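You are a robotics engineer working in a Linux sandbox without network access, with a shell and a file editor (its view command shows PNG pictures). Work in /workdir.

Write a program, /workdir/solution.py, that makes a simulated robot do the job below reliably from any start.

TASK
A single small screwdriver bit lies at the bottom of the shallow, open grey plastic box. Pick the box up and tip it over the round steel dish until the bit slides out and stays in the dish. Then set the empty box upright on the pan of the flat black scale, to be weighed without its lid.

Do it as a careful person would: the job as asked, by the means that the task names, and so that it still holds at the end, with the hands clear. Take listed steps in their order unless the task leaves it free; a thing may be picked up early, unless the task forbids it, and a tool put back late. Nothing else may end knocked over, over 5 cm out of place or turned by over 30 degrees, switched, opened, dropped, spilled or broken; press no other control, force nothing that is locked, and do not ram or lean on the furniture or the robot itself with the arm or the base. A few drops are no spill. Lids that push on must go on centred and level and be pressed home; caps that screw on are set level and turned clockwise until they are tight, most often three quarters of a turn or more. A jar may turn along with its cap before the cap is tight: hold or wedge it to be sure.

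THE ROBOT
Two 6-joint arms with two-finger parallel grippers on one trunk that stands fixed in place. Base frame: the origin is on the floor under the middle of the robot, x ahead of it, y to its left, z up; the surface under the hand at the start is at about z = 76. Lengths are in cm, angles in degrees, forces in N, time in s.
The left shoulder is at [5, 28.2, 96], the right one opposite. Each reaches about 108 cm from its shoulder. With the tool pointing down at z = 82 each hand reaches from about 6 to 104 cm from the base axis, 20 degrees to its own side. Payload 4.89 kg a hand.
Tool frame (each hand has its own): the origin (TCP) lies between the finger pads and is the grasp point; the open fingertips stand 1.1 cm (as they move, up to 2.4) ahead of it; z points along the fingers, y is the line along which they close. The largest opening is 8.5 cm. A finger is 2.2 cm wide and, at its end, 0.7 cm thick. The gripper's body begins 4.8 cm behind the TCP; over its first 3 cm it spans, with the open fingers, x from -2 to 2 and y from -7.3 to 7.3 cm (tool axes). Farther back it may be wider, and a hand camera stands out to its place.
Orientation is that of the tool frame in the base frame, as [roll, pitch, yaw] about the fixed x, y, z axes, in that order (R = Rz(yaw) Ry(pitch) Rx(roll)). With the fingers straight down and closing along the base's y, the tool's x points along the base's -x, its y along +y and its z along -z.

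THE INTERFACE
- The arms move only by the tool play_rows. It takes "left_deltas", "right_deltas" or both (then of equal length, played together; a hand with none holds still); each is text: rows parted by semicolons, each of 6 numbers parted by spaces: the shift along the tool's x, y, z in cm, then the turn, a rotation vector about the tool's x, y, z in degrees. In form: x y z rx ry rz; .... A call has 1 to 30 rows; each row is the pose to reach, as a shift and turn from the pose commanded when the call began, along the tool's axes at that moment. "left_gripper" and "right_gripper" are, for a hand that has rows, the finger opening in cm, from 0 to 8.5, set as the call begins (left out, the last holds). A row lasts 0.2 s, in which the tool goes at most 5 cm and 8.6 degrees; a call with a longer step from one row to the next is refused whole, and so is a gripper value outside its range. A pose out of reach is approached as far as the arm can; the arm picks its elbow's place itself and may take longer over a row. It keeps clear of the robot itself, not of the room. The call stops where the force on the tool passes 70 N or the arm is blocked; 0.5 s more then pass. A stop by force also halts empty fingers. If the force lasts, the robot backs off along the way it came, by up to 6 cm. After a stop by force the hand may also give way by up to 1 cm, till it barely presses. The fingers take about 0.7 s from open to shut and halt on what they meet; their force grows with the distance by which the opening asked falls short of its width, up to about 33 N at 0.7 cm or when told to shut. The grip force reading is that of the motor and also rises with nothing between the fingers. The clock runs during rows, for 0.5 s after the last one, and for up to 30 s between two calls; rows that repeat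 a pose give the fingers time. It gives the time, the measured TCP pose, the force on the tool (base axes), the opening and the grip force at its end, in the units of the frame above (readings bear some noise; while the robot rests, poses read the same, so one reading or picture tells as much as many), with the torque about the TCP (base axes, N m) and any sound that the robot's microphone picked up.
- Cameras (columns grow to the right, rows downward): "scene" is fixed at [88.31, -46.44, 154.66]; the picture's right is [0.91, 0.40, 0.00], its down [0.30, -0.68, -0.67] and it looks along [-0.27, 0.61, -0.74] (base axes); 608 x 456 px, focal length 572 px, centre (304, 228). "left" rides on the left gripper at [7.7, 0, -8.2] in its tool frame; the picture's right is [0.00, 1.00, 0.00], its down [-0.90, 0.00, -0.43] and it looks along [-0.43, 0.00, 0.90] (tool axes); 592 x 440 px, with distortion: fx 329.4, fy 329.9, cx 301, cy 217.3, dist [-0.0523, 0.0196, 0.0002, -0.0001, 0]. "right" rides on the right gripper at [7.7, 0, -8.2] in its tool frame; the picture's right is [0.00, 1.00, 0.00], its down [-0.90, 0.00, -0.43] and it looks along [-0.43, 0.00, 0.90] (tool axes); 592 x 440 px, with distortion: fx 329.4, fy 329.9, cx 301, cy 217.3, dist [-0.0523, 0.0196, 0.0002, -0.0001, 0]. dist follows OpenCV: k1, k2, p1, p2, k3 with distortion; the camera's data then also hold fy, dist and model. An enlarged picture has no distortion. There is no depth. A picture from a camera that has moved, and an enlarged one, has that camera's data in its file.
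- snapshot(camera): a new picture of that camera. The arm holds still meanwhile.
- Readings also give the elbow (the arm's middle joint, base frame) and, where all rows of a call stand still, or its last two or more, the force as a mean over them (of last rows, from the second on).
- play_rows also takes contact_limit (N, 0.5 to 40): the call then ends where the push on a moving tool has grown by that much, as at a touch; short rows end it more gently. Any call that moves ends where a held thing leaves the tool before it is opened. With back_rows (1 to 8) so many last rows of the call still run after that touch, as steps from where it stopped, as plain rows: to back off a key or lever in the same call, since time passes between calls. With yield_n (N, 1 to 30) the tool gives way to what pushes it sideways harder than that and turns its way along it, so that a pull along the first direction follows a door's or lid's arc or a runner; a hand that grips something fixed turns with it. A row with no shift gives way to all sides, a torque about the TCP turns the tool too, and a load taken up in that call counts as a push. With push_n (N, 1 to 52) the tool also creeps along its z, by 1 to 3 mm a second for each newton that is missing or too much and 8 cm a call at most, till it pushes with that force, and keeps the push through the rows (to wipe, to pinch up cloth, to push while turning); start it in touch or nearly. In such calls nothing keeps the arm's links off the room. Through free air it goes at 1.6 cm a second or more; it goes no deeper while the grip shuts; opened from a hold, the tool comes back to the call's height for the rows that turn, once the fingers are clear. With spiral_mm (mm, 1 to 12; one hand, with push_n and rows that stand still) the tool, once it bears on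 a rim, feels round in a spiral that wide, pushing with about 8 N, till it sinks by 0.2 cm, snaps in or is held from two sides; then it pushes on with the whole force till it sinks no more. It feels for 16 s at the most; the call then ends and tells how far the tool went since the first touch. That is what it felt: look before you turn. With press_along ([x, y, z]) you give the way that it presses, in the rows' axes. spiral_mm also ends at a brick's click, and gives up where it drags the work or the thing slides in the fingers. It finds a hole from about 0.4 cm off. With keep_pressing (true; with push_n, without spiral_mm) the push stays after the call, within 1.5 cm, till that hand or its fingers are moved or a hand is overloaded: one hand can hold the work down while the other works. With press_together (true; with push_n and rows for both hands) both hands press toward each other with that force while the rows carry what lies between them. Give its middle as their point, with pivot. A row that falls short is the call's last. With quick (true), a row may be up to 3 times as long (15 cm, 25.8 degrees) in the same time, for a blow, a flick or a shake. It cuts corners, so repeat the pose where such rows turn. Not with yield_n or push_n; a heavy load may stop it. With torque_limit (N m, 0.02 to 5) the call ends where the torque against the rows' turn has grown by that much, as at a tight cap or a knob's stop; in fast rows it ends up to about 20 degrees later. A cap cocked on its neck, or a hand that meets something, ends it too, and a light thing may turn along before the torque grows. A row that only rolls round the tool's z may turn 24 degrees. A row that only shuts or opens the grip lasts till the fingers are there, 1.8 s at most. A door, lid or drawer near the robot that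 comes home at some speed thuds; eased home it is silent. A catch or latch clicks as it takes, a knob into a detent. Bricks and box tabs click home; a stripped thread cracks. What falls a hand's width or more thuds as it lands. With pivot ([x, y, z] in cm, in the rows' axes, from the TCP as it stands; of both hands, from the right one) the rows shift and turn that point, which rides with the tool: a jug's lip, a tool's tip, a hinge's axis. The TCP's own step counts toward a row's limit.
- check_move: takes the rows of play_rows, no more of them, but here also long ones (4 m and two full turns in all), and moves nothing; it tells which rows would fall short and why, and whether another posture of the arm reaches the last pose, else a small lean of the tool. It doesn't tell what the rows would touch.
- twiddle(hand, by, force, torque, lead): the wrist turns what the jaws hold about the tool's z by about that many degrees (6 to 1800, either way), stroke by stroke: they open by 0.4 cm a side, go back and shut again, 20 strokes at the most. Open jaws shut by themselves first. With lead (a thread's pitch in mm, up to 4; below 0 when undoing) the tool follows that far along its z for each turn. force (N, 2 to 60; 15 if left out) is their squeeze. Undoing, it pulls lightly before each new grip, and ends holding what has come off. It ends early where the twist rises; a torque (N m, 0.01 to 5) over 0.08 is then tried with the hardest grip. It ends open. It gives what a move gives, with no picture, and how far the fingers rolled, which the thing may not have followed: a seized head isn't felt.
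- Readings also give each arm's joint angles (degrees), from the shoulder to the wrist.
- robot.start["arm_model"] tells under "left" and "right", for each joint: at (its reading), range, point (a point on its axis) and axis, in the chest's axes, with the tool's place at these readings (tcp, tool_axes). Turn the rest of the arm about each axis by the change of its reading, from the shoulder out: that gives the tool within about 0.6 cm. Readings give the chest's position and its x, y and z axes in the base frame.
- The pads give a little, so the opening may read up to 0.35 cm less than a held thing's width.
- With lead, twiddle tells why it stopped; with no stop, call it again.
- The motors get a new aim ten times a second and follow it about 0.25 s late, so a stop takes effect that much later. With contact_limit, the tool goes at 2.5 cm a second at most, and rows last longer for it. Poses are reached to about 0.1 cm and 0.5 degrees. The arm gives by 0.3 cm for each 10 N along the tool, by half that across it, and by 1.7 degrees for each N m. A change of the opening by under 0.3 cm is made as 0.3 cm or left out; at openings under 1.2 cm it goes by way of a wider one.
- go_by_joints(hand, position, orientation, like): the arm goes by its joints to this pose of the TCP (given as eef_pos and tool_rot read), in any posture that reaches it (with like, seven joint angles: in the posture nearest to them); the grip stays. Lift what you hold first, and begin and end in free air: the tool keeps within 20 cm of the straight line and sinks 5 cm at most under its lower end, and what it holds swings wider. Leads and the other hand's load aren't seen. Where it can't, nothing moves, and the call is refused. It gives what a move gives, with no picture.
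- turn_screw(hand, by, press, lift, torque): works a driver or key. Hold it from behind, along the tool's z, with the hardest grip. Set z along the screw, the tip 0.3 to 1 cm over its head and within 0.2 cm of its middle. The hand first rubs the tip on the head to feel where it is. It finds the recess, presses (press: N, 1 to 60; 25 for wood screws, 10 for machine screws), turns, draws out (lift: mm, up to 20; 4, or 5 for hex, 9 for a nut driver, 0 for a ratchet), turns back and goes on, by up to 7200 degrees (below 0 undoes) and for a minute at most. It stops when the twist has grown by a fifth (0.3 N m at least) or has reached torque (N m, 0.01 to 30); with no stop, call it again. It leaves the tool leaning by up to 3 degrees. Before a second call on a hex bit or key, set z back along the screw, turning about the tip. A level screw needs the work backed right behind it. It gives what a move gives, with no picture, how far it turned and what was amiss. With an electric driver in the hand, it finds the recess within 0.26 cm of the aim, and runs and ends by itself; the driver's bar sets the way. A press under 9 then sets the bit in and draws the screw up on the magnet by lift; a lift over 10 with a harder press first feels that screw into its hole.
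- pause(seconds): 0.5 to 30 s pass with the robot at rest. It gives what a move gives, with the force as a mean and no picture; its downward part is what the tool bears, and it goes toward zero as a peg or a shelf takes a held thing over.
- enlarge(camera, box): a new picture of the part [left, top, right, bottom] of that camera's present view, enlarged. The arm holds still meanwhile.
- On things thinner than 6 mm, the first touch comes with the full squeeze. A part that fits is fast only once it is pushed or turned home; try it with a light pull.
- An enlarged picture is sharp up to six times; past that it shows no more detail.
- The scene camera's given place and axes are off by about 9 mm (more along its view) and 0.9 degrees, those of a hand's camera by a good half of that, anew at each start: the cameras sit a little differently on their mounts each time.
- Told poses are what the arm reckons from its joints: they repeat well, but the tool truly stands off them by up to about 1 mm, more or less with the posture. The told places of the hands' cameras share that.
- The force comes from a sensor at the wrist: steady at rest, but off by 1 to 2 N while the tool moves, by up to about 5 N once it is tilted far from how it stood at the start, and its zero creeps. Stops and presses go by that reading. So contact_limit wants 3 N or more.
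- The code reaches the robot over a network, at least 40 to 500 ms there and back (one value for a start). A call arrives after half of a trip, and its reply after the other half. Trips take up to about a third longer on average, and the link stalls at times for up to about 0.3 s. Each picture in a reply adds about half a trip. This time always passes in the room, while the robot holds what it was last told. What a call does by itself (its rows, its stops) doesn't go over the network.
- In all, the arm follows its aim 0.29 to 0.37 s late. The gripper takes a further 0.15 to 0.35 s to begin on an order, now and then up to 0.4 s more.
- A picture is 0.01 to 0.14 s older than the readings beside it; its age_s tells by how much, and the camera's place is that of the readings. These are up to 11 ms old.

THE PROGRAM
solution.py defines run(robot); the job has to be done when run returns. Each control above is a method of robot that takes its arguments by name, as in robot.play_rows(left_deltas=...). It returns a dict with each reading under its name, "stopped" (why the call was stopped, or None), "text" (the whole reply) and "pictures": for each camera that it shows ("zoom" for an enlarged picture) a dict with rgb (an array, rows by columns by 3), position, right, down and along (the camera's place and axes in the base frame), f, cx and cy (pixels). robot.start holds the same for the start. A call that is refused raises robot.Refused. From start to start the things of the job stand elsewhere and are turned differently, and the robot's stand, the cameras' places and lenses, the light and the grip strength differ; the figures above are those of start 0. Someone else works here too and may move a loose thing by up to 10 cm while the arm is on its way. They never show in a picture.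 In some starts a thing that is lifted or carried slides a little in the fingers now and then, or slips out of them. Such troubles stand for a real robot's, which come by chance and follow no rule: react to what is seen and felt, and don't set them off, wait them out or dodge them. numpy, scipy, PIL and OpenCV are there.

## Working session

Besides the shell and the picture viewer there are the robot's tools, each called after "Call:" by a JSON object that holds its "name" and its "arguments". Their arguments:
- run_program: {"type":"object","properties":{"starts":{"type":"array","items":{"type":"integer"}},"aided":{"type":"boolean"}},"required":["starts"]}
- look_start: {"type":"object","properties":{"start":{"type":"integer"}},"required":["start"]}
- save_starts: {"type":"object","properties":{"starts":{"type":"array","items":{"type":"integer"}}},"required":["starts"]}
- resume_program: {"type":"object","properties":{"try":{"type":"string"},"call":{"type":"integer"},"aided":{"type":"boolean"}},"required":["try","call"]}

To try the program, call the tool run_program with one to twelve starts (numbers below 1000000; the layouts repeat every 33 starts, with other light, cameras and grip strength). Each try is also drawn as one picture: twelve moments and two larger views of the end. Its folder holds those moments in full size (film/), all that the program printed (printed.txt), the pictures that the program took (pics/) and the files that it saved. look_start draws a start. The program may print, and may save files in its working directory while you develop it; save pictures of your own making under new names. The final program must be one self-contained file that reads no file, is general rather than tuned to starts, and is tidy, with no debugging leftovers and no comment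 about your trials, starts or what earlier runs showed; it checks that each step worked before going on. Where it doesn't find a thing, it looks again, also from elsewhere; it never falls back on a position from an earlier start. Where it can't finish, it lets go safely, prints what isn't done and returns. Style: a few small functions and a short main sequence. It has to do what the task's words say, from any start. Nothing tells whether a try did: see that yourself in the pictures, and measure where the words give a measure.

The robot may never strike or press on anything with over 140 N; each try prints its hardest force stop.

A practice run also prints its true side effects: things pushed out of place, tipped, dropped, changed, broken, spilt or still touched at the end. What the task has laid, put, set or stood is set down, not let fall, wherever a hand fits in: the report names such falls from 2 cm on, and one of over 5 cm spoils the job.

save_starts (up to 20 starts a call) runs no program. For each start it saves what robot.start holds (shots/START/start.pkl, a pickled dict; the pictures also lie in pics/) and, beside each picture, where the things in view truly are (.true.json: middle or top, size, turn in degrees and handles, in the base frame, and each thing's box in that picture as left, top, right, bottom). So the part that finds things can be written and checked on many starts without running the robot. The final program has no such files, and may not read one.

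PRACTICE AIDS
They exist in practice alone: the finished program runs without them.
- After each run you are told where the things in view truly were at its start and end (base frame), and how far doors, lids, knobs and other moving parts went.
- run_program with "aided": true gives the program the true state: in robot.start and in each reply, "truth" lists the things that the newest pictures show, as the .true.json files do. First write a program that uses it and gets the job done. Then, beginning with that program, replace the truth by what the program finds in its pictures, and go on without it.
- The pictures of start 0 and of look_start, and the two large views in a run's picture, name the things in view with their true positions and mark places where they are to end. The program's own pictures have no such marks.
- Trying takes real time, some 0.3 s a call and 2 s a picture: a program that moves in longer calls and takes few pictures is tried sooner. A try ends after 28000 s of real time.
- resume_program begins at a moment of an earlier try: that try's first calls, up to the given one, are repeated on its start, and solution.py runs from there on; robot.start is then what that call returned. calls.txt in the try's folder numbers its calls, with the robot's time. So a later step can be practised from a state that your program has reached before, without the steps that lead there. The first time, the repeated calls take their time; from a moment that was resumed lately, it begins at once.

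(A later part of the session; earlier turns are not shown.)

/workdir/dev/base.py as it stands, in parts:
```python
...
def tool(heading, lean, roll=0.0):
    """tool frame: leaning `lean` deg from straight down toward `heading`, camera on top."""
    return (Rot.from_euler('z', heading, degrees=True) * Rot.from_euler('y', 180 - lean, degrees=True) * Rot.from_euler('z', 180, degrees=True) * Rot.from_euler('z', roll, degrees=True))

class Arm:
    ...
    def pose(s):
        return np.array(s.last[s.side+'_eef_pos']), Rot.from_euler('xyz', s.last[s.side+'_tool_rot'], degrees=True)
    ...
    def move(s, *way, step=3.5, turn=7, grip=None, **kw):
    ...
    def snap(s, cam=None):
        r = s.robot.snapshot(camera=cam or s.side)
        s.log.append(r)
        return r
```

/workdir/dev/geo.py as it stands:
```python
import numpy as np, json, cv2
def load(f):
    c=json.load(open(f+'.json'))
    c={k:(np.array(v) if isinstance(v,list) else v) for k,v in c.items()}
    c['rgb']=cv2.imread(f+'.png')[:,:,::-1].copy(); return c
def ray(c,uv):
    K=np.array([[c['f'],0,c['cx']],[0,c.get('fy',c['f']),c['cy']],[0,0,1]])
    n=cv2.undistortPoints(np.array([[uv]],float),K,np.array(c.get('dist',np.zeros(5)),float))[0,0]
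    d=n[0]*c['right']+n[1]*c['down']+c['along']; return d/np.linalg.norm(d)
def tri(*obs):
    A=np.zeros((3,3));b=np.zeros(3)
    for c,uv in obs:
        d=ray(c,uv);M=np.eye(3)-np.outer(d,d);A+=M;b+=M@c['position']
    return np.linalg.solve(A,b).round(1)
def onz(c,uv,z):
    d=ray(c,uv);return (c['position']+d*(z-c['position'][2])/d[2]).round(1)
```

```bash
cd /workdir; cat > dev/kin.py <<'E'
import numpy as np, pickle
from scipy.spatial.transform import Rotation as Rot
from base import tool
S=pickle.load(open('/workdir/shots/0/start.pkl','rb'))
class Kin:
    def __init__(s,side,S=S):
        m=S['arm_model'][side]; k=[0,1,3,4,5,6]
        s.at=np.array(m['at'])[k]; s.rng=np.array(m['range'])[k]
        s.pt=np.array(m['point'])[k]+S['chest position']; s.ax=np.array(m['axis'])[k]
        s.tcp=np.array(m['tcp'])+S['chest position']; s.R=Rot.from_matrix(np.array(m['tool_axes']).T)
    def fk(s,q):
        R=np.eye(3);t=np.zeros(3);P=[];A=[]
        for p,a,d in zip(s.pt,s.ax,np.radians(q-s.at)):
            P.append(R@p+t);A.append(R@a)
            r=Rot.from_rotvec(a*d).as_matrix()
            t=t+R@(p-r@p);R=R@r
        return R@s.tcp+t,Rot.from_matrix(R)*s.R,np.array(P),np.array(A)
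    def ik(s,q,p,r):
        for i in range(30):
            c,R,P,A=s.fk(q)
            e=np.r_[p-c,20*(r*R.inv()).as_rotvec()]
            if np.linalg.norm(e)<.02: break
            J=np.c_[np.cross(A,c-P),20*A].T
            q=np.clip(q+np.clip(np.degrees(np.linalg.solve(J.T@J+.5*np.eye(6),J.T@e)),-10,10),*s.rng.T)
        return q,np.linalg.norm(e)
    def path(s,q,way):
        out=[]
        p,r=s.fk(q)[:2]
        for a,b in way:
            a=np.array(a,float);w=(r.inv()*b).as_rotvec()
            n=int(max(np.linalg.norm(a-p)/3,np.degrees(np.linalg.norm(w))/6))+1
            for k in range(1,n+1):
                q,e=s.ik(q,p+(a-p)*k/n,r*Rot.from_rotvec(w*k/n)); out.append((q,e))
            p,r=a,b
        return out
E
cd dev; python3 - <<'E'
from kin import *
np.set_printoptions(precision=1,suppress=True,linewidth=200)
K=Kin('left')
for lean in (50,60):
  for bx,by in [(73,-4),(73,-14),(83,-4),(83,-9)]:
    g=np.array([bx,by+2.5,78.3])
    o=K.path(K.at,[((bx-5,by+8,110),tool(180,0)),(g+[0,5,12],tool(-90,lean)),(g,tool(-90,lean))])
    q,e=o[-1];c,R,P,A=K.fk(q)
    print(lean,(bx,by),'grasp',q,round(max(x[1] for x in o),2),'w1',P[3],'w2',P[4],'elbow',P[2])
    for h in (-90,-60,-30):
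        pan=np.array([bx+6.8,by+18.5,80.1])-2.5*np.array([np.cos(np.radians(h)),np.sin(np.radians(h)),0])
        o2=K.path(q,[(g+[0,0,5],tool(-90,lean)),(pan,tool(h,lean))]);q2,e=o2[-1];c,R,P,A=K.fk(q2)
        print('      place',h,q2,round(max(x[1] for x in o2),2),'w1',P[3],'w2',P[4])
    for h in (-90,-70,-50,-30):
        d=np.array([bx+17,by+4,87])-3*np.array([np.cos(np.radians(h)),np.sin(np.radians(h)),0])
        o2=K.path(q,[(g+[0,0,5],tool(-90,lean)),(d,tool(h,lean+5))]);q2,e=o2[-1];c,R,P,A=K.fk(q2)
        print('      pour',h,q2,round(max(x[1] for x in o2),2),'w1',P[3],'w2',P[4])
E
```

```text
50 (73, -4) grasp [  9.6  53.8  84.4 149.5  41.  104.8] 0.0 w1 [65.5 31.2 91.9] w2 [63.3 18.7 91.9] elbow [ 39.7  35.6 121.1]
      place -90 [ -5.4  51.5  79.4 124.5  40.3  81.6] 0.0 w1 [68.7 47.2 96.8] w2 [69.9 34.6 96.8]
      place -60 [ -3.8  49.2  97.5 174.5  46.6 127.5] 0.0 w1 [59.6 44.8 91. ] w2 [60.4 32.1 91. ]
      place -30 [  3.7  49.6 104.2 200.7  70.1 162.3] 0.0 w1 [55.6 38.1 88.3] w2 [54.8 25.5 88.3]
      pour -90 [  3.9  65.   45.9 116.5  35.2  96.8] 0.0 w1 [80.9 36.2 99.9] w2 [80.1 23.5 99.9]
      pour -70 [  5.3  59.6  64.2 155.3  42.2 129.5] 0.0 w1 [74.9 34.9 95.7] w2 [73.7 22.2 95.7]
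      pour -50 [  9.   57.2  73.4 177.7  57.5 153.5] 0.0 w1 [70.6 31.1 93.5] w2 [68.6 18.6 93.5]
      pour -30 [ 14.6  56.3  76.8 187.1  77.4 171. ] 0.0 w1 [67.7 25.2 92.8] w2 [64.5 12.9 92.8]
50 (73, -14) grasp [ 17.3  59.4  74.3 153.3  43.  115.9] 0.0 w1 [67.8 22.  90.5] w2 [64.   9.9 90.5] elbow [ 40.7  30.4 117.6]
      place -90 [  2.4  54.5  76.  133.4  40.1  93.7] 0.0 w1 [70.3 38.6 95.2] w2 [69.8 26.  95.2]
      place -60 [  5.3  52.5  91.9 178.9  51.3 137.7] 0.0 w1 [62.2 36.1 90. ] w2 [61.1 23.5 90. ]
      place -30 [ 13.4  52.5  96.8 198.2  77.3 169.1] 0.0 w1 [58.1 28.9 88.1] w2 [55.2 16.6 88.1]
      pour -90 [ 10.5  72.2  33.5 120.3  36.4 107.9] 0.01 w1 [82.8 27.1 98.4] w2 [80.5 14.6 98.4]
      pour -70 [ 12.5  65.5  53.3 156.2  46.3 138. ] 0.0 w1 [77.2 25.6 94.8] w2 [74.4 13.2 94.8]
      pour -50 [ 16.5  62.4  62.5 174.9  63.1 159.2] 0.0 w1 [72.8 21.5 93.2] w2 [69.2  9.3 93.2]
      pour -30 [ 22.1  61.9  64.6 181.2  83.6 175. ] 0.16 w1 [69.7 15.4 92.7] w2 [64.9  3.6 92.7]
50 (83, -4) grasp [  8.4  63.6  62.  135.4  40.7 103. ] 0.0 w1 [75.1 31.  92.1] w2 [73.3 18.5 92.1] elbow [ 43.6  35.7 114.9]
      place -90 [ -4.8  64.   53.4 111.7  40.2  82.6] 0.0 w1 [78.8 47.4 96.6] w2 [79.9 34.7 96.6]
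      place -60 [ -3.2  57.9  76.9 163.1  46.8 128.1] 0.0 w1 [69.8 44.9 90.9] w2 [70.5 32.2 90.9]
      place -30 [  3.1  56.7  85.5 189.   69.7 161.9] 0.0 w1 [65.4 38.1 88.4] w2 [64.7 25.4 88.4]
      pour -90 [ 3.6 89.7  2.  87.  35.7 96.3] 28.46 w1 [87.5 36.1 95.1] w2 [86.7 23.5 95.1]
      pour -70 [  4.7  75.9  29.7 136.5  41.9 128.7] 0.0 w1 [84.7 34.8 95.7] w2 [83.6 22.2 95.7]
      pour -50 [  7.9  69.6  46.4 162.7  56.7 152.6] 0.0 w1 [80.3 31.  93.6] w2 [78.5 18.4 93.6]
      pour -30 [ 12.8  67.4  52.5 173.6  76.  169.9] 0.0 w1 [77.3 25.1 92.8] w2 [74.5 12.7 92.8]
50 (83, -9) grasp [ 11.9  66.5  56.6 137.   41.5 108.2] 7.27 w1 [76.1 26.5 91.5] w2 [73.5 14.1 91.5] elbow [ 44.   33.3 112.9]
      place -90 [ -1.3  65.2  51.8 115.5  40.   87.9] 0.0 w1 [79.5 43.  95.9] w2 [79.8 30.3 95.9]
      place -60 [  0.7  59.4  74.4 165.1  48.8 132.7] 0.0 w1 [70.9 40.5 90.5] w2 [70.7 27.8 90.5]
      place -30 [  7.4  58.1  82.2 188.1  72.9 165. ] 0.0 w1 [66.5 33.5 88.2] w2 [64.9 20.9 88.3]
      pour -90 [  6.3 101.7   2.   79.8  35.2 106.6] 23.56 w1 [85.2 32.5 78.1] w2 [83.8 19.9 78.1]
      pour -70 [  7.9  81.2  19.2 134.3  43.7 132.8] 0.02 w1 [85.7 30.2 95.3] w2 [83.9 17.6 95.3]
      pour -50 [ 11.3  73.   39.4 160.6  59.2 155.3] 0.0 w1 [81.3 26.3 93.4] w2 [78.8 13.8 93.4]
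      pour -30 [ 16.2  70.8  45.2 170.3  78.8 172. ] 0.0 w1 [78.2 20.2 92.8] w2 [74.6  8.1 92.8]
60 (73, -4) grasp [  7.7  57.   85.2 155.3  30.9 105.1] 0.0 w1 [65.  33.3 88.1] w2 [63.3 20.8 88.1] elbow [ 41.3  36.6 119.1]
      place -90 [ -7.3  53.7  79.3 120.6  30.8  75.6] 0.0 w1 [68.5 49.3 94.4] w2 [70.1 36.7 94.4]
      place -60 [ -5.8  54.   97.9 187.3  37.8 132. ] 0.0 w1 [58.7 46.6 86.4] w2 [60.  34.  86.4]
      place -30 [  2.5  54.8 104.4 216.2  66.5 165.4] 0.0 w1 [54.6 39.2 83.8] w2 [54.  26.5 83.8]
      pour -90 [  2.5  66.8  47.9 120.1  25.1  95.9] 0.0 w1 [80.6 38.1 96.3] w2 [80.  25.4 96.3]
      pour -70 [  3.9  63.7  64.3 169.   34.  136.4] 0.0 w1 [74.8 36.6 90.7] w2 [73.9 23.9 90.7]
      pour -50 [  7.9  61.3  73.4 192.6  52.5 159.1] 0.0 w1 [70.4 32.4 88.8] w2 [68.7 19.8 88.8]
      pour -30 [ 14.1  60.2  77.3 201.7  75.7 173.2] 0.0 w1 [67.3 25.9 88.2] w2 [64.2 13.5 88.2]
60 (73, -14) grasp [ 15.5  63.   74.8 162.8  33.5 119.1] 0.0 w1 [67.7 24.1 86.2] w2 [64.3 11.9 86.2] elbow [ 42.3  31.2 115.3]
      place -90 [  0.5  56.9  76.9 134.7  30.   91. ] 0.0 w1 [69.9 40.7 92. ] w2 [69.8 28.  92. ]
      place -60 [  3.5  57.2  92.1 193.   43.7 142.9] 0.0 w1 [61.6 37.9 85.3] w2 [60.9 25.3 85.3]
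      place -30 [ 12.7  57.2  97.2 213.3  75.1 171.1] 0.0 w1 [57.2 29.8 83.6] w2 [54.4 17.4 83.6]
      pour -90 [  9.1  74.3  35.7 128.9  26.5 110.8] 0.0 w1 [82.7 29.  94. ] w2 [80.6 16.4 94. ]
      pour -70 [ 11.2  69.5  53.  170.5  39.2 145.1] 0.0 w1 [77.4 27.2 89.8] w2 [74.9 14.7 89.8]
      pour -50 [ 15.6  66.2  62.7 189.5  59.2 163.9] 0.0 w1 [72.6 22.7 88.5] w2 [69.2 10.4 88.5]
      pour -30 [ 21.9  65.4  65.3 195.4  82.7 175. ] 0.54 w1 [69.2 15.8 88.2] w2 [64.5  4.1 88.2]
60 (83, -4) grasp [  6.7  66.2  63.  140.6  30.7 103.2] 0.0 w1 [74.7 33.2 88.4] w2 [73.3 20.6 88.4] elbow [ 44.5  36.8 113.2]
      place -90 [ -6.4  65.9  53.4 108.4  30.6  77.3] 0.0 w1 [78.6 49.5 94.1] w2 [80.  36.9 94.1]
      place -60 [ -5.   61.9  77.3 175.5  38.3 133. ] 0.0 w1 [68.9 46.8 86.3] w2 [70.  34.1 86.3]
      place -30 [  2.1  60.9  86.  203.8  66.1 165.2] 0.01 w1 [64.5 39.1 83.8] w2 [64.  26.4 83.8]
      pour -90 [ 2.3 91.4  2.  91.  25.7 94.9] 26.62 w1 [87.5 38.  92.6] w2 [87.  25.3 92.6]
      pour -70 [  3.4  79.6  29.7 149.8  33.8 135.7] 0.01 w1 [84.6 36.6 90.7] w2 [83.9 23.9 90.7]
      pour -50 [  6.9  73.3  46.4 177.1  51.7 158.4] 0.0 w1 [80.1 32.4 88.8] w2 [78.6 19.8 88.8]
      pour -30 [ 12.3  70.6  53.3 187.8  74.  172.3] 0.0 w1 [76.8 25.8 88.2] w2 [74.1 13.4 88.2]
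60 (83, -9) grasp [ 10.3  69.3  57.6 144.1  31.6 109.9] 7.94 w1 [75.9 28.7 87.4] w2 [73.6 16.2 87.4] elbow [ 45.   34.2 111. ]
      place -90 [ -3.   67.2  52.5 114.5  30.1  84. ] 0.0 w1 [79.2 45.1 93.1] w2 [79.9 32.4 93.1]
      place -60 [ -1.   63.5  74.7 178.2  40.8 138. ] 0.0 w1 [70.2 42.4 85.8] w2 [70.4 29.7 85.8]
      place -30 [  6.5  62.2  82.8 202.8  69.8 167.8] 0.0 w1 [65.6 34.5 83.7] w2 [64.2 21.8 83.7]
      pour -90 [  5.2 109.    2.   84.1  25.7 107. ] 20.94 w1 [82.4 34.3 68.1] w2 [81.3 21.7 68.1]
      pour -70 [  6.7  85.1  18.8 147.8  36.  140. ] 0.02 w1 [85.8 31.9 90.3] w2 [84.3 19.3 90.3]
      pour -50 [ 10.4  76.5  39.6 174.9  54.7 160.7] 0.0 w1 [81.2 27.5 88.7] w2 [78.9 15.  88.7]
      pour -30 [ 15.9  73.8  46.3 184.4  77.2 173.9] 0.0 w1 [77.7 20.9 88.2] w2 [74.2  8.7 88.2]
```

```bash
cd /workdir; cat dev/base.py > solution.py; cat >> solution.py <<'E'

def run(robot):
    L = Arm(robot, 'left'); R = Arm(robot, 'right')
    T = {t['name']: t for t in robot.start['truth']}
    b = np.array(T['grey project box']['centre']); d = np.array(T['steel parts dish']['centre'])
    p, r0 = L.pose()
    # right hand looks from the side
    L.move(((65, 10, 105), tool(-90, 0)))
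    R.last = L.last
    R.move(((58, -40, 112), R.pose()[1]), ((85, -38, 118), tool(180, 0)))
    L.last = R.last
    L.move(((65, 5, 105), tool(180, 0)))
    R.last = L.last
    robot.enlarge(camera='scene', box=[200, 0, 480, 210])
    L.snap('scene')
    A = 52
    g = np.array([b[0], b[1]+2.5, 78.4])
    t = tool(-90, A)
    L.move((g+[0, 4, 14], t)); L.snap()
    L.move((g-t.apply([0,0,6]), t)); L.snap()
    L.move((g, t), step=1.5, contact_limit=6); L.snap(); L.snap('scene')
    L.move((g, t), (g, t), (g, t), (g, t), (g, t), grip=0); print(L.last['text']); L.snap()
    L.move((g+[0,0,4], t), step=1.5); L.snap(); L.snap('scene')
    lip = t.inv().apply([0, -7.5, 1.6])
    h = -60
    def at(lam, phi, z):
        r = tool(h, lam, phi)
        return (np.array([d[0], d[1], z]) - r.apply(lip), r)
    L.move(at(A, 0, 87)); L.snap(); L.snap('scene')
    for lam, phi, z in [(55,45,87), (60,90,86), (65, 120, 84), (68, 140, 83), (70, 160, 82), (70, 180, 82), (75, 180, 82), (80, 180, 82)]:
        L.move(at(lam, phi, z)); s = L.snap()
        print(lam, phi, [(x['centre']) for x in s['truth'] if x['name']=='screwdriver bit'], [(x['centre'], x['tilt']) for x in s['truth'] if x['name']=='grey project box'], L.last['text'].split('\n')[-1])
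    L.snap('scene')
    L.move(at(70,140,86), at(60,90,89), at(A,0,88)); L.snap()
    pan = np.array(T['parts scale pan']['top']); t = tool(-80, A)
    q = pan + [0,0,2.4] + Rot.from_euler('z', 10, degrees=True).apply([0, 2.5, 0])
    L.move((q+[0,0,3], t)); L.snap()
    L.move((q-[0,0,1], t), step=0.4, contact_limit=4); L.snap()
    p, t = L.pose()
    L.move(*[(p,t)]*4, grip=8.5)
    L.move((p-t.apply([0,0,7]), t), (p+[0,5,15], t)); L.snap()
    pickle.dump(L.log+R.log, open('log.pkl','wb'))
E
cd dev; python3 - <<'E'
from kin import *
K=Kin('left')
o=K.path(K.at,[((73,0,90),tool(-90,50)),((88,3,90),tool(-60,60,90))]);print(o[-1])
print(tool(-60,60,90).as_matrix().round(2))
E
```

```text
(array([  5.89400142,  56.70397797,  71.68333669, 173.83163023,
        45.45048316,  55.35926769]), np.float64(0.00017213974962971973))
[[-0.87 -0.25  0.43]
 [-0.5   0.43 -0.75]
 [ 0.   -0.87 -0.5 ]]
```

```bash
cd /workdir; python3 - <<'E'
s=open('solution.py').read()
a=s.index("    # right hand looks"); b=s.index("    A = 52")
s=s[:a]+"""    L.move(((68, 0, 100), tool(204, 0)))
    robot.enlarge(camera='scene', box=[170, 0, 490, 240])
"""+s[b:]
open('solution.py','w').write(s)
E
cat > dev/mont.py <<'E'
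import cv2,glob,numpy as np,sys,os
def mont(fs,out='/workdir/pics/v.jpg',w=4,size=(456,342)):
    ims=[]
    for f in fs:
        i=cv2.resize(cv2.imread(f),size,interpolation=cv2.INTER_AREA); cv2.putText(i,'/'.join(f.split('/')[-3::2])[-26:-4],(4,18),0,.55,(0,255,255),1); ims.append(i)
    while len(ims)%w: ims.append(ims[0]*0)
    cv2.imwrite(out,np.vstack([np.hstack(ims[i:i+w]) for i in range(0,len(ims),w)]))
if __name__=='__main__':
    fs=[f for a in sys.argv[1:] for f in sorted(glob.glob(a))]
    mont(fs,w=int(os.environ.get('W',4)),size=(int(os.environ.get('S',456)),int(os.environ.get('S',456))*3//4))
E
```

```text
(no output)
```

Call:
{"name": "run_program", "arguments": {"starts": [0], "aided": true}}

```text
start 0: the program ran to its end; ended at 58 s after 44 calls; force stops 0; side effects: dish was pushed out of place; picture: runs/004_start0/film.png
truly, at the start (base frame, cm): grey project box middle [73.0, -4.0, 78.0], turned -90.0 degrees; steel parts dish middle [90.0, 0.0, 77.7], turned -90.0 degrees; parts scale pan top [79.8, 14.5, 77.8], turned -90.0 degrees; screen cleaner bottle trigger middle [44.0, -2.9, 94.0], turned to -0.0 degrees (shut 0.0, open 20.0); lid middle [45.0, 7.0, 88.7], turned -90.0 degrees; rinsing glass middle [48.0, 17.0, 80.6], turned -90.0 degrees; screen cleaner bottle middle [44.0, -6.0, 87.2], turned -90.0 degrees; alcohol bottle middle [45.0, 7.0, 82.6], turned -90.0 degrees; usb stick middle [70.0, -29.0, 76.4], turned -60.0 degrees; fan rotor middle [72.0, -18.0, 77.4], turned to -0.0 degrees (shut 0.0, open 360.0); computer fan middle [72.2, -18.0, 77.3], turned -100.0 degrees; project box lid middle [50.0, -40.0, 76.5], turned -90.0 degrees; parts scale tare button middle [69.4, 9.0, 77.9], slid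 to -0.0 (shut 0.0, open 0.2); parts scale middle [78.0, 14.5, 76.9], turned -90.0 degrees; screwdriver bit middle [73.0, -4.0, 76.7], turned -90.0 degrees; soldering station plug middle [77.0, -47.0, 79.3], turned 0.0 degrees
truly, at the end (base frame, cm): grey project box middle [79.9, 14.6, 79.8], turned -80.0 degrees; steel parts dish middle [95.3, 2.1, 77.7], turned -93.0 degrees; parts scale pan top [79.8, 14.5, 77.8], turned -90.0 degrees; parts scale middle [78.0, 14.5, 76.9], turned -90.0 degrees; parts scale tare button middle [69.4, 9.0, 77.9], slid to -0.0 (shut 0.0, open 0.2); marker pen middle [95.0, 14.2, 76.9], turned -78.0 degrees; screen cleaner bottle trigger middle [44.0, -2.9, 94.0], turned to -0.0 degrees (shut 0.0, open 20.0); screwdriver bit middle [92.1, 3.9, 77.4], turned -173.0 degrees; screen cleaner bottle middle [44.0, -6.0, 87.2], turned -90.0 degrees; second left parts cabinet drawer middle [111.3, 16.5, 93.5], slid to 0.0 (shut 0.0, open 12.5); third left parts cabinet drawer middle [111.3, 16.5, 86.2], slid to 0.0 (shut 0.0, open 12.5); second second parts cabinet drawer middle [111.3, 6.8, 93.5], slid to 0.0 (shut 0.0, open 12.5); usb stick middle [70.0, -29.0, 76.4], turned -60.0 degrees; fan rotor middle [72.0, -18.0, 77.4], turned to -0.0 degrees (shut 0.0, open 360.0); rinsing glass middle [48.0, 17.0, 80.6], turned -90.0 degrees; computer fan middle [72.2, -18.0, 77.3], turned -100.0 degrees
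truly, parts that move: screen cleaner bottle trigger turns from 0 (shut) to 20 (open) degrees: -0 at the start, -0 to -0 on the way, -0 at the end; fan rotor turns from 0 (shut) to 360 (open) degrees: -0 at the start, -0 to -0 on the way, -0 at the end; parts scale tare button slides from 0 (shut) to 2 (open) mm: -0 at the start, -0 to -0 on the way, -0 at the end; third second parts cabinet drawer slides from 0 (shut) to 125 (open) mm: 0 at the start, 0 to 0 on the way, 0 at the end; bottom second parts cabinet drawer slides from 0 (shut) to 125 (open) mm: 0 at the start, 0 to 0 on the way, 0 at the end; second second parts cabinet drawer slides from 0 (shut) to 125 (open) mm: 0 at the start, 0 to 0 on the way, 0 at the end; third left parts cabinet drawer slides from 0 (shut) to 125 (open) mm: 0 at the start, 0 to 0 on the way, 0 at the end; third third parts cabinet drawer slides from 0 (shut) to 125 (open) mm: 0 at the start, 0 to 0 on the way, 0 at the end
.4, -174.0] None [3.6, 65.2, 0.0, 62.3, 181.6, 39.4, 10.7] [-0.5, 1.9, -3.1] 7.0 33.1 []
68 140 [[96.9, 0.2, 84.7]] [([94.4, 1.5, 88.4], 111)] chest axes: [[1.0, 0.0, 0.0], [0.0, 1.0, 0.0], [0.0, 0.0, 1.0]]
move [90.4  3.4 88.9] -> [90.39, 3.34, 88.93] [-136.9, 61.9, 166.6] None [4.3, 65.2, 0.0, 64.3, 186.5, 39.1, -6.7] [-0.3, 1.8, -2.9] 7.0 35.1 []
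70 160 [[92.1, 3.9, 77.4]] [([92.8, 0.1, 88.6], 121)] chest axes: [[1.0, 0.0, 0.0001], [0.0, 1.0, 0.0], [-0.0001, 0.0, 1.0]]
move [88.7  2.3 89.2] -> [88.69, 2.28, 89.14] [180.0, 69.9, 120.1] None [5.3, 63.6, 0.0, 67.7, 189.0, 40.0, -25.8] [-0.2, 1.5, -3.3] 7.0 37.0 []
70 180 [[92.1, 3.9, 77.4]] [([90.7, -1.1, 88.9], 124)] chest axes: [[1.0, 0.0, -0.0001], [0.0, 1.0, 0.0], [0.0001, 0.0, 1.0]]
move [88.4  2.8 89. ] -> [88.43, 2.74, 89.04] [-179.7, 74.9, 120.3] None [4.5, 66.5, 0.0, 66.4, 197.4, 37.3, -20.6] [-0.4, 1.5, -2.9] 7.0 38.7 []
75 180 [[92.1, 3.9, 77.4]] [([90.5, -0.6, 89.1], 129)] chest axes: [[1.0, 0.0, -0.0001], [0.0, 1.0, 0.0], [0.0001, 0.0, 1.0]]
move [88.1  3.3 88.6] -> [88.22, 3.14, 89.29] [179.3, 78.6, 119.5] stopped in row 1 (left hand): the arm was blocked (forearm on something outside); the commanded pose is now the measured one [4.0, 68.5, 0.0, 64.8, 203.7, 35.9, -16.3] [-1.0, 1.6, -3.4] 7.0 40.4 []
80 180 [[92.1, 3.9, 77.4]] [([90.3, -0.3, 89.7], 132)] stopped in row 1 (left hand): the arm was blocked (forearm on something outside); the commanded pose is now the measured one
move [87.8  6.5 87.6] -> [87.77, 6.56, 87.4] [-153.6, -48.2, -92.4] None [4.3, 54.7, 0.0, 74.6, 167.5, 49.3, 118.6] [0.2, 1.3, -2.5] 7.0 47.1 []
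move [86.2  6.5 86.4] -> [86.28, 6.47, 86.45] [179.8, -52.1, -59.5] None [4.5, 53.8, 0.0, 77.2, 167.2, 49.5, 138.6] [0.1, 1.2, -2.5] 7.0 48.6 []
move [79.4 17.  83.2] -> [79.41, 17.01, 83.44] [-179.4, -52.5, -80.6] None [-6.0, 47.3, 0.0, 87.5, 140.1, 37.7, 96.3] [0.0, -0.6, 2.0] 7.0 50.8 []
move [79.4 17.  79.2] -> [79.4, 17.03, 83.43] [-179.0, -52.5, -80.9] stopped in row 2 (left hand): the force on the tool changed by as much as was asked; the commanded pose now lies on the row's line, as far along as the tool got [-6.0, 47.2, 0.0, 87.7, 140.4, 37.7, 96.2] [0.5, -0.6, -1.0] 7.0 52.6 []
move [79.4 17.  83.4] -> [79.4, 17.02, 83.44] [180.0, -52.1, -80.2] None [-6.0, 47.2, 0.0, 87.3, 139.4, 38.0, 96.3] [0.1, 0.0, -2.0] 8.53 55.2 []
move [79.4 22.  98.4] -> [79.34, 21.92, 98.45] [-178.9, -52.4, -80.7] None [-10.0, 34.0, 0.0, 83.5, 118.3, 37.6, 90.1] [0.4, 0.2, -2.6] 8.53 57.5 []
```

```bash
cd /workdir; cut -c1-330 runs/004_start0/printed.txt | head -48; python3 dev/mont.py 'runs/004_start0/pics/0[0-9][1-9]*.png' 'runs/004_start0/pics/0[1-9]0*.png'; python3 - <<'E'
import glob,sys
sys.path.insert(0,'dev')
from mont import *
mont(sorted(glob.glob('runs/004_start0/pics/*.png'))[3:],w=5,size=(400,300))
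E
```

```text
move [ 68.   0. 100.] -> [68.03, 0.11, 100.02] [180.0, -0.2, -155.9] None [23.7, 36.0, 0.0, 63.0, 98.9, 89.9, 47.8] [0.2, -0.2, 0.6] 8.53 3.5 []
move [73.   2.5 92.4] -> [73.03, 2.51, 92.4] [179.9, -51.8, -89.9] None [6.0, 39.4, 0.0, 86.1, 133.0, 38.6, 99.6] [0.3, -0.3, -1.6] 8.53 7.5 []
move [73.   3.2 82.1] -> [73.09, 3.13, 82.1] [-179.7, -52.1, -90.4] None [5.4, 48.4, 0.0, 88.2, 143.5, 38.2, 98.5] [0.1, -0.4, -1.8] 8.53 10.3 []
move [73.  -1.5 78.4] -> [72.94, -1.43, 78.36] [-179.7, -52.1, -90.4] None [9.1, 54.2, 0.0, 84.9, 150.7, 38.8, 104.5] [0.6, -0.1, -1.2] 8.53 14.1 []
move [73.  -1.5 78.4] -> [72.97, -1.55, 78.42] [180.0, -51.7, -89.6] None [9.3, 54.1, 0.0, 84.8, 151.0, 39.3, 105.4] [0.3, -0.3, -1.7] 7.0 17.6 []
clock: 17.6
left_eef_pos: [72.97, -1.55, 78.42]
left_tool_rot: [180.0, -51.7, -89.6]
left_wrist_force: [0.3, -0.3, -1.7]
left_mean force: [0.47, -0.08, -1.64]
left_torque: [-0.17, 0.04, -0.07]
left_width: 7.0
left_finger_force: 32.9
left_joint angles: [9.3, 54.1, 0.0, 84.8, 151.0, 39.3, 105.4]
left_elbow: [39.89, 35.69, 120.89]
right_eef_pos: [55.58, -23.48, 110.03]
right_tool_rot: [180.0, 0.0, 180.0]
right_wrist_force: [0.1, 0.1, 0.1]
right_mean force: [-0.09, -0.02, -0.07]
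right_torque: [-0.02, 0.0, -0.01]
right_width: 8.53
right_finger_force: 0.0
right_joint angles: [5.8, 3.0, 0.0, 93.2, 96.1, 90.0, 5.9]
right_elbow: [8.11, -41.11, 138.39]
left joints allow a turn about the tool's z of: [280.0, -70.0]
chest position: [0.02, -0.0, 95.99]
chest axes: [[1.0, 0.0, 0.0], [0.0, 1.0, 0.0], [0.0, 0.0, 1.0]]
move [73.  -1.5 82.4] -> [73.07, -1.49, 82.4] [179.6, -52.1, -89.7] None [9.2, 50.3, 0.0, 84.8, 146.4, 38.8, 104.7] [0.5, -0.5, -2.9] 7.0 19.6 []
move [86.2  6.5 85.4] -> [86.27, 6.5, 85.41] [-179.9, -52.4, -60.3] None [4.4, 54.8, 0.0, 77.2, 168.1, 49.1, 138.0] [-0.2, 1.0, -2.6] 7.0 22.6 []
move [90.4  7.6 86.4] -> [90.35, 7.59, 86.46] [-135.0, -35.4, -119.9] None [3.0, 58.5, 0.0, 69.0, 165.2, 46.7, 93.6] [-0.4, 1.0, -2.6] 7.0 25.9 []
55 45 [[91.6, 5.6, 81.3]] [([92.4, 5.8, 83.5], 36)] chest axes: [[1.0, 0.0, 0.0], [0.0, 1.0, 0.0], [0.0, 0.0, 1.0]]
move [93.   6.6 88.5] -> [92.95, 6.66, 88.42] [-120.1, 0.1, -149.8] None [2.9, 62.1, 0.0, 62.3, 167.7, 43.6, 52.3] [-0.7, 1.3, -3.0] 7.0 28.7 []
60 90 [[95.7, 2.6, 82.2]] [([95.7, 4.5, 86.4], 73)] chest axes: [[1.0, 0.0, 0.0], [0.0, 1.0, 0.0001], [0.0, -0.0001, 1.0]]
move [92.8  5.3 88.7] -> [92.79, 5.29, 88.71] [-118.2, 26.9, -163.8] None [3.2, 64.7, 0.0, 61.0, 175.3, 40.5, 27.1] [-0.4, 1.6, -3.2] 7.0 31.1 []
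65 120 [[97.0, 1.2, 83.4]] [([95.6, 2.7, 87.6], 97)] chest axes: [[1.0, 0.0, 0.0], [0.0, 1.0, 0.0], [0.0, 0.0, 1.0]]
move [91.8  4.4 89. ] -> [91.77, 4.42, 89.01] [-122.1, 45.4, -174.0] None [3.6, 65.2, 0.0, 62.3, 181.6, 39.4, 10.7] [-0.5, 1.9, -3.1] 7.0 33.1 []
68 140 [[96.9, 0.2, 84.7]] [([94.4, 1.5, 88.4], 111)] chest axes: [[1.0, 0.0, 0.0], [0.0, 1.0, 0.0], [0.0, 0.0, 1.0]]
move [90.4  3.4 88.9] -> [90.39, 3.34, 88.93] [-136.9, 61.9, 166.6] None [4.3, 65.2, 0.0, 64.3, 186.5, 39.1, -6.7] [-0.3, 1.8, -2.9] 7.0 35.1 []
70 160 [[92.1, 3.9, 77.4]] [([92.8, 0.1, 88.6], 121)] chest axes: [[1.0, 0.0, 0.0001], [0.0, 1.0, 0.0], [-0.0001, 0.0, 1.0]]
move [88.7  2.3 89.2] -> [88.69, 2.28, 89.14] [180.0, 69.9, 120.1] None [5.3, 63.6, 0.0, 67.7, 189.0, 40.0, -25.8] [-0.2, 1.5, -3.3] 7.0 37.0 []
70 180 [[92.1, 3.9, 77.4]] [([90.7, -1.1, 88.9], 124)] chest axes: [[1.0, 0.0, -0.0001], [0.0, 1.0, 0.0], [0.0001, 0.0, 1.0]]
move [88.4  2.8 89. ] -> [88.43, 2.74, 89.04] [-179.7, 74.9, 120.3] None [4.5, 66.5, 0.0, 66.4, 197.4, 37.3, -20.6] [-0.4, 1.5, -2.9] 7.0 38.7 []
75 180 [[92.1, 3.9, 77.4]] [([90.5, -0.6, 89.1], 129)] chest axes: [[1.0, 0.0, -0.0001], [0.0, 1.0, 0.0], [0.0001, 0.0, 1.0]]
move [88.1  3.3 88.6] -> [88.22, 3.14, 89.29] [179.3, 78.6, 119.5] stopped in row 1 (left hand): the arm was blocked (forearm on something outside); the commanded pose is now the measured one [4.0, 68.5, 0.0, 64.8, 203.7, 35.9, -16.3] [-1.0, 1.6, -3.4] 7.0 40.4 []
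80 180 [[92.1, 3.9, 77.4]] [([90.3, -0.3, 89.7], 132)] stopped in row 1 (left hand): the arm was blocked (forearm on something outside); the commanded pose is now the measured one
move [87.8  6.5 87.6] -> [87.77, 6.56, 87.4] [-153.6, -48.2, -92.4] None [4.3, 54.7, 0.0, 74.6, 167.5, 49.3, 118.6] [0.2, 1.3, -2.5] 7.0 47.1 []
move [86.2  6.5 86.4] -> [86.28, 6.47, 86.45] [179.8, -52.1, -59.5] None [4.5, 53.8, 0.0, 77.2, 167.2, 49.5, 138.6] [0.1, 1.2, -2.5] 7.0 48.6 []
move [79.4 17.  83.2] -> [79.41, 17.01, 83.44] [-179.4, -52.5, -80.6] None [-6.0, 47.3, 0.0, 87.5, 140.1, 37.7, 96.3] [0.0, -0.6, 2.0] 7.0 50.8 []
```

View /workdir/pics/v.jpg

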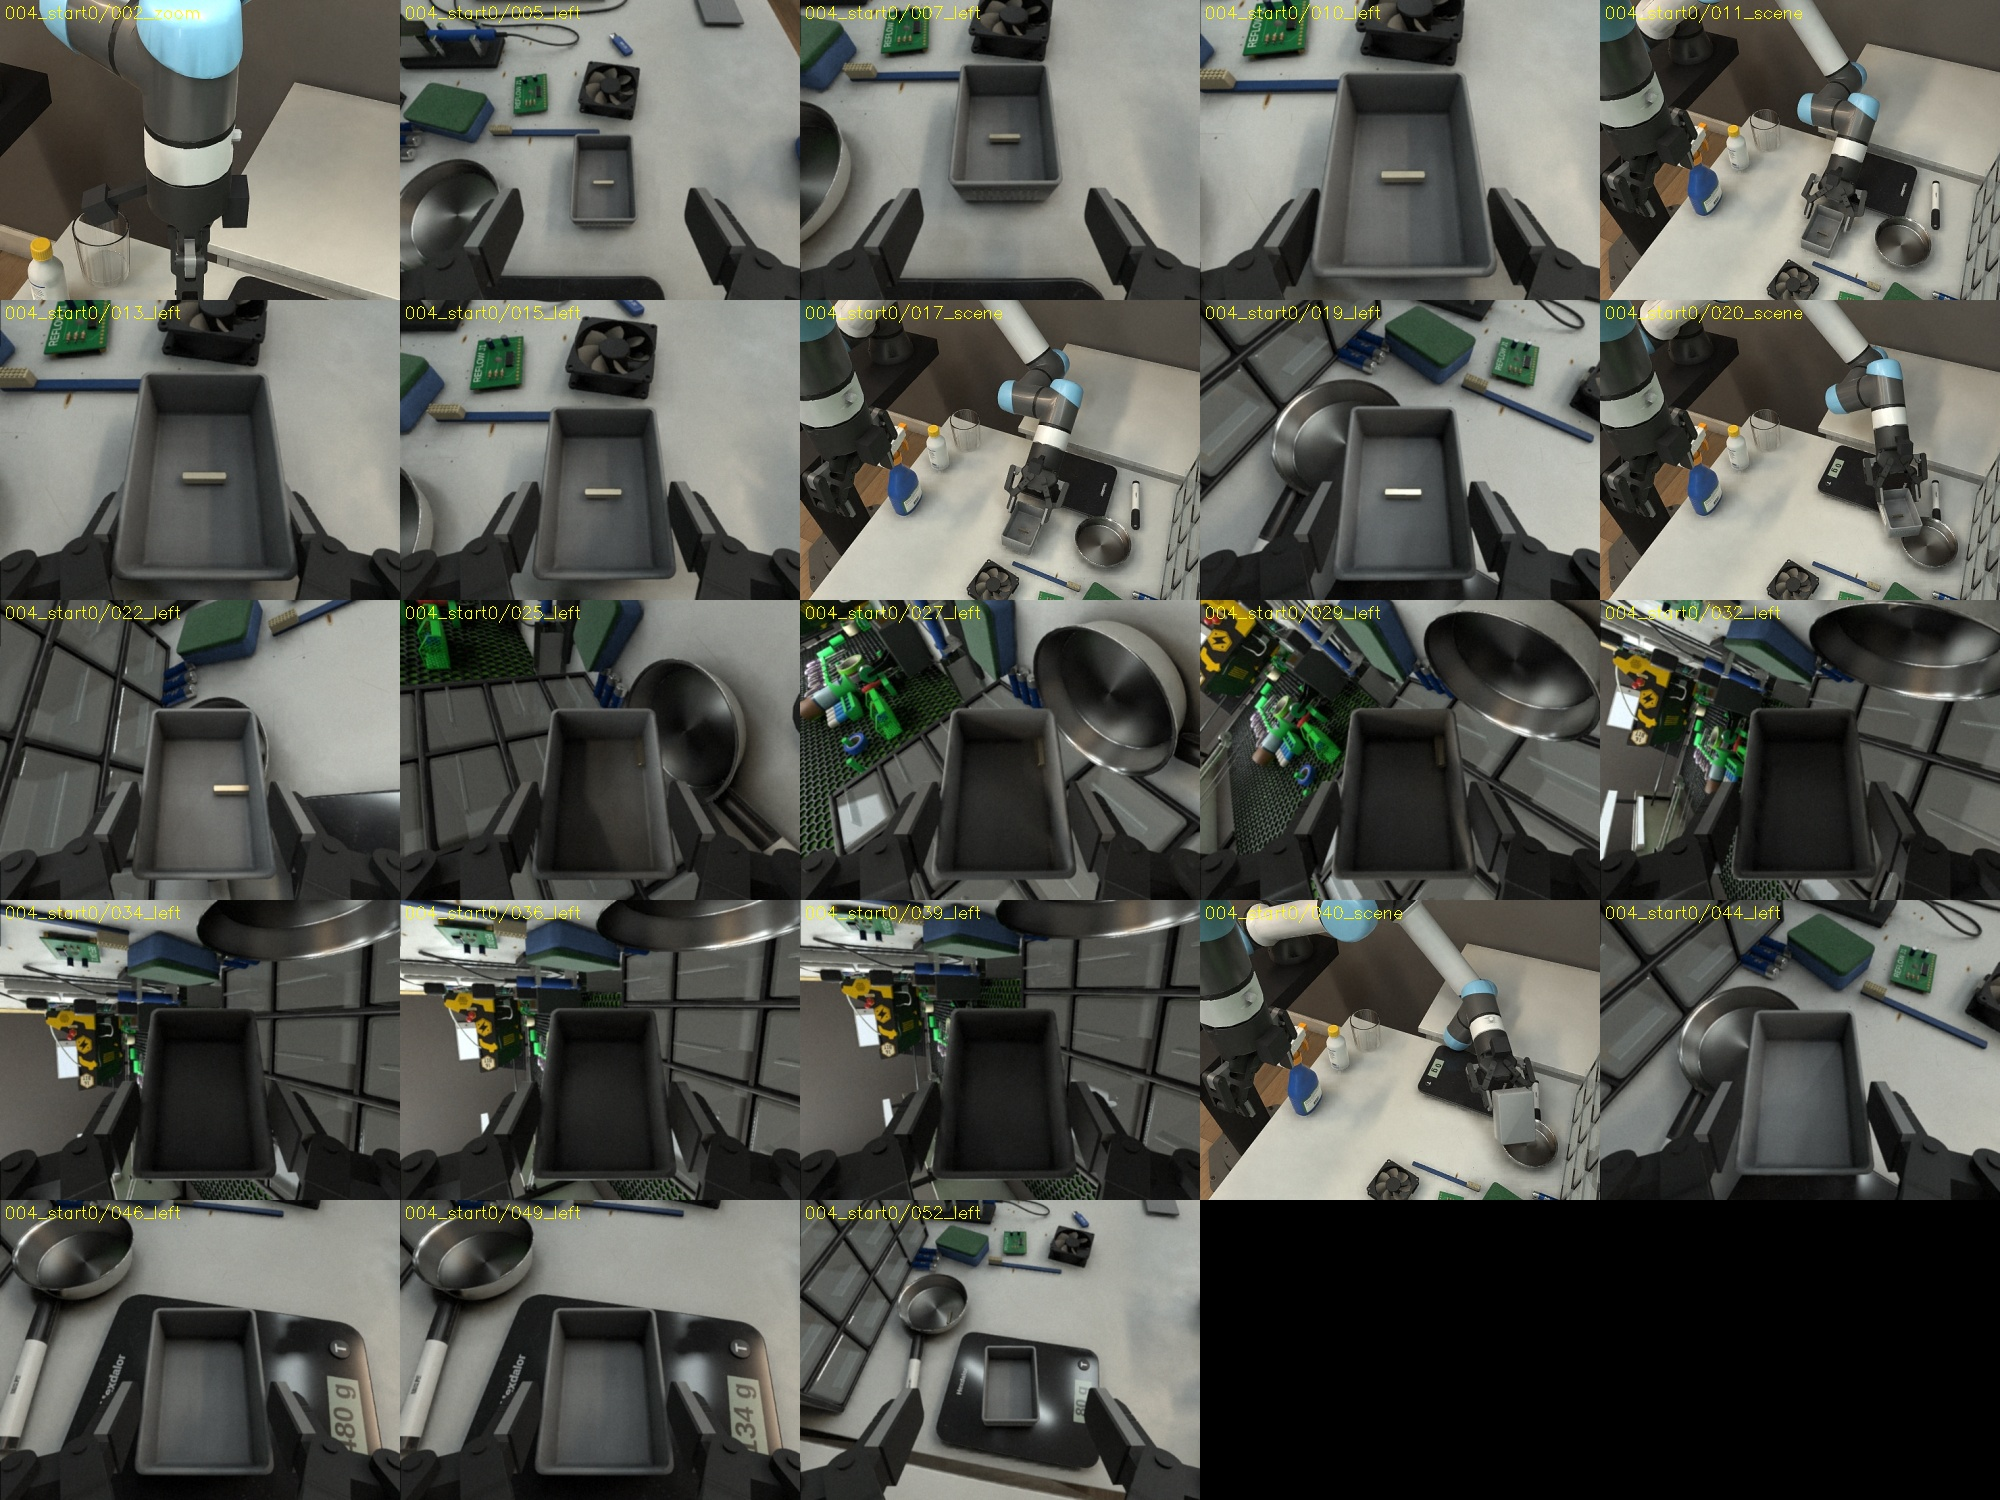

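```bash
cd /workdir; W=2 S=900 python3 dev/mont.py runs/004_start0/pics/002_zoom.png runs/004_start0/pics/040_scene.png runs/004_start0/pics/017_scene.png runs/004_start0/pics/052_left.png; cd dev; python3 - <<'E'
from kin import *
from geo import *
np.set_printoptions(precision=1,suppress=True,linewidth=200)
K=Kin('left')
for q in ([4.0, 68.5, 64.8, 203.7, 35.9, -16.3],[4.5, 66.5, 66.4, 197.4, 37.3, -20.6],[9.3, 54.1, 84.8, 151.0, 39.3, 105.4]):
    c,R,P,A=K.fk(np.array(q));print(c,P[2:])
z=load('../runs/004_start0/pics/002_zoom')
t=tool(204,0);p=np.array([68.03,.11,100.02])
def ontool(uv,y=0):
    o=t.inv().apply(z['position']-p);d=t.inv().apply(ray(z,uv));return o+d*(y-o[1])/d[1]
k=608/400
for n,uv,y in [('block outer top',(248,178),-1.5),('block outer bottom',(248,225),-1.5),('block outer bottom',(248,225),1.5),('cam outer',(80,210),0),('cam top',(100,183),0),('cam low',(95,222),0),('body l',(150,180),0),('body r',(230,180),0),('nub',(241,135),0)]:
    print(n,ontool(np.array(uv)*k,y),ontool(np.array(uv)*k,-y))
E
```

```text
[88.3  3.2 89.3] [[ 45.4  38.5 111.6]
 [ 73.9  36.6  84.7]
 [ 73.   23.9  84.7]
 [ 81.3  15.2  92.1]]
[88.4  2.8 89. ] [[ 44.8  38.2 112.9]
 [ 73.4  36.   86.2]
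 [ 72.4  23.3  86.2]
 [ 81.6  14.6  92.7]]
[73.1 -1.5 78.5] [[ 39.9  35.7 120.9]
 [ 65.3  31.6  91.4]
 [ 63.3  19.1  91.4]
 [ 73.    9.6  87.3]]
block outer top [ -6.8  -1.5 -14.3] [ -7.3   1.5 -11.9]
block outer bottom [-7.3 -1.5 -8.7] [-7.8  1.5 -5.9]
block outer bottom [-7.8  1.5 -5.9] [-7.3 -1.5 -8.7]
cam outer [ 8.6  0.  -9.2] [ 8.6  0.  -9.2]
cam top [  6.4   0.  -12.5] [  6.4   0.  -12.5]
cam low [ 7.3  0.  -7.7] [ 7.3  0.  -7.7]
body l [  1.9   0.  -12.9] [  1.9   0.  -12.9]
body r [ -5.4  -0.  -12.8] [ -5.4  -0.  -12.8]
nub [ -6.    0.  -17.8] [ -6.    0.  -17.8]
```

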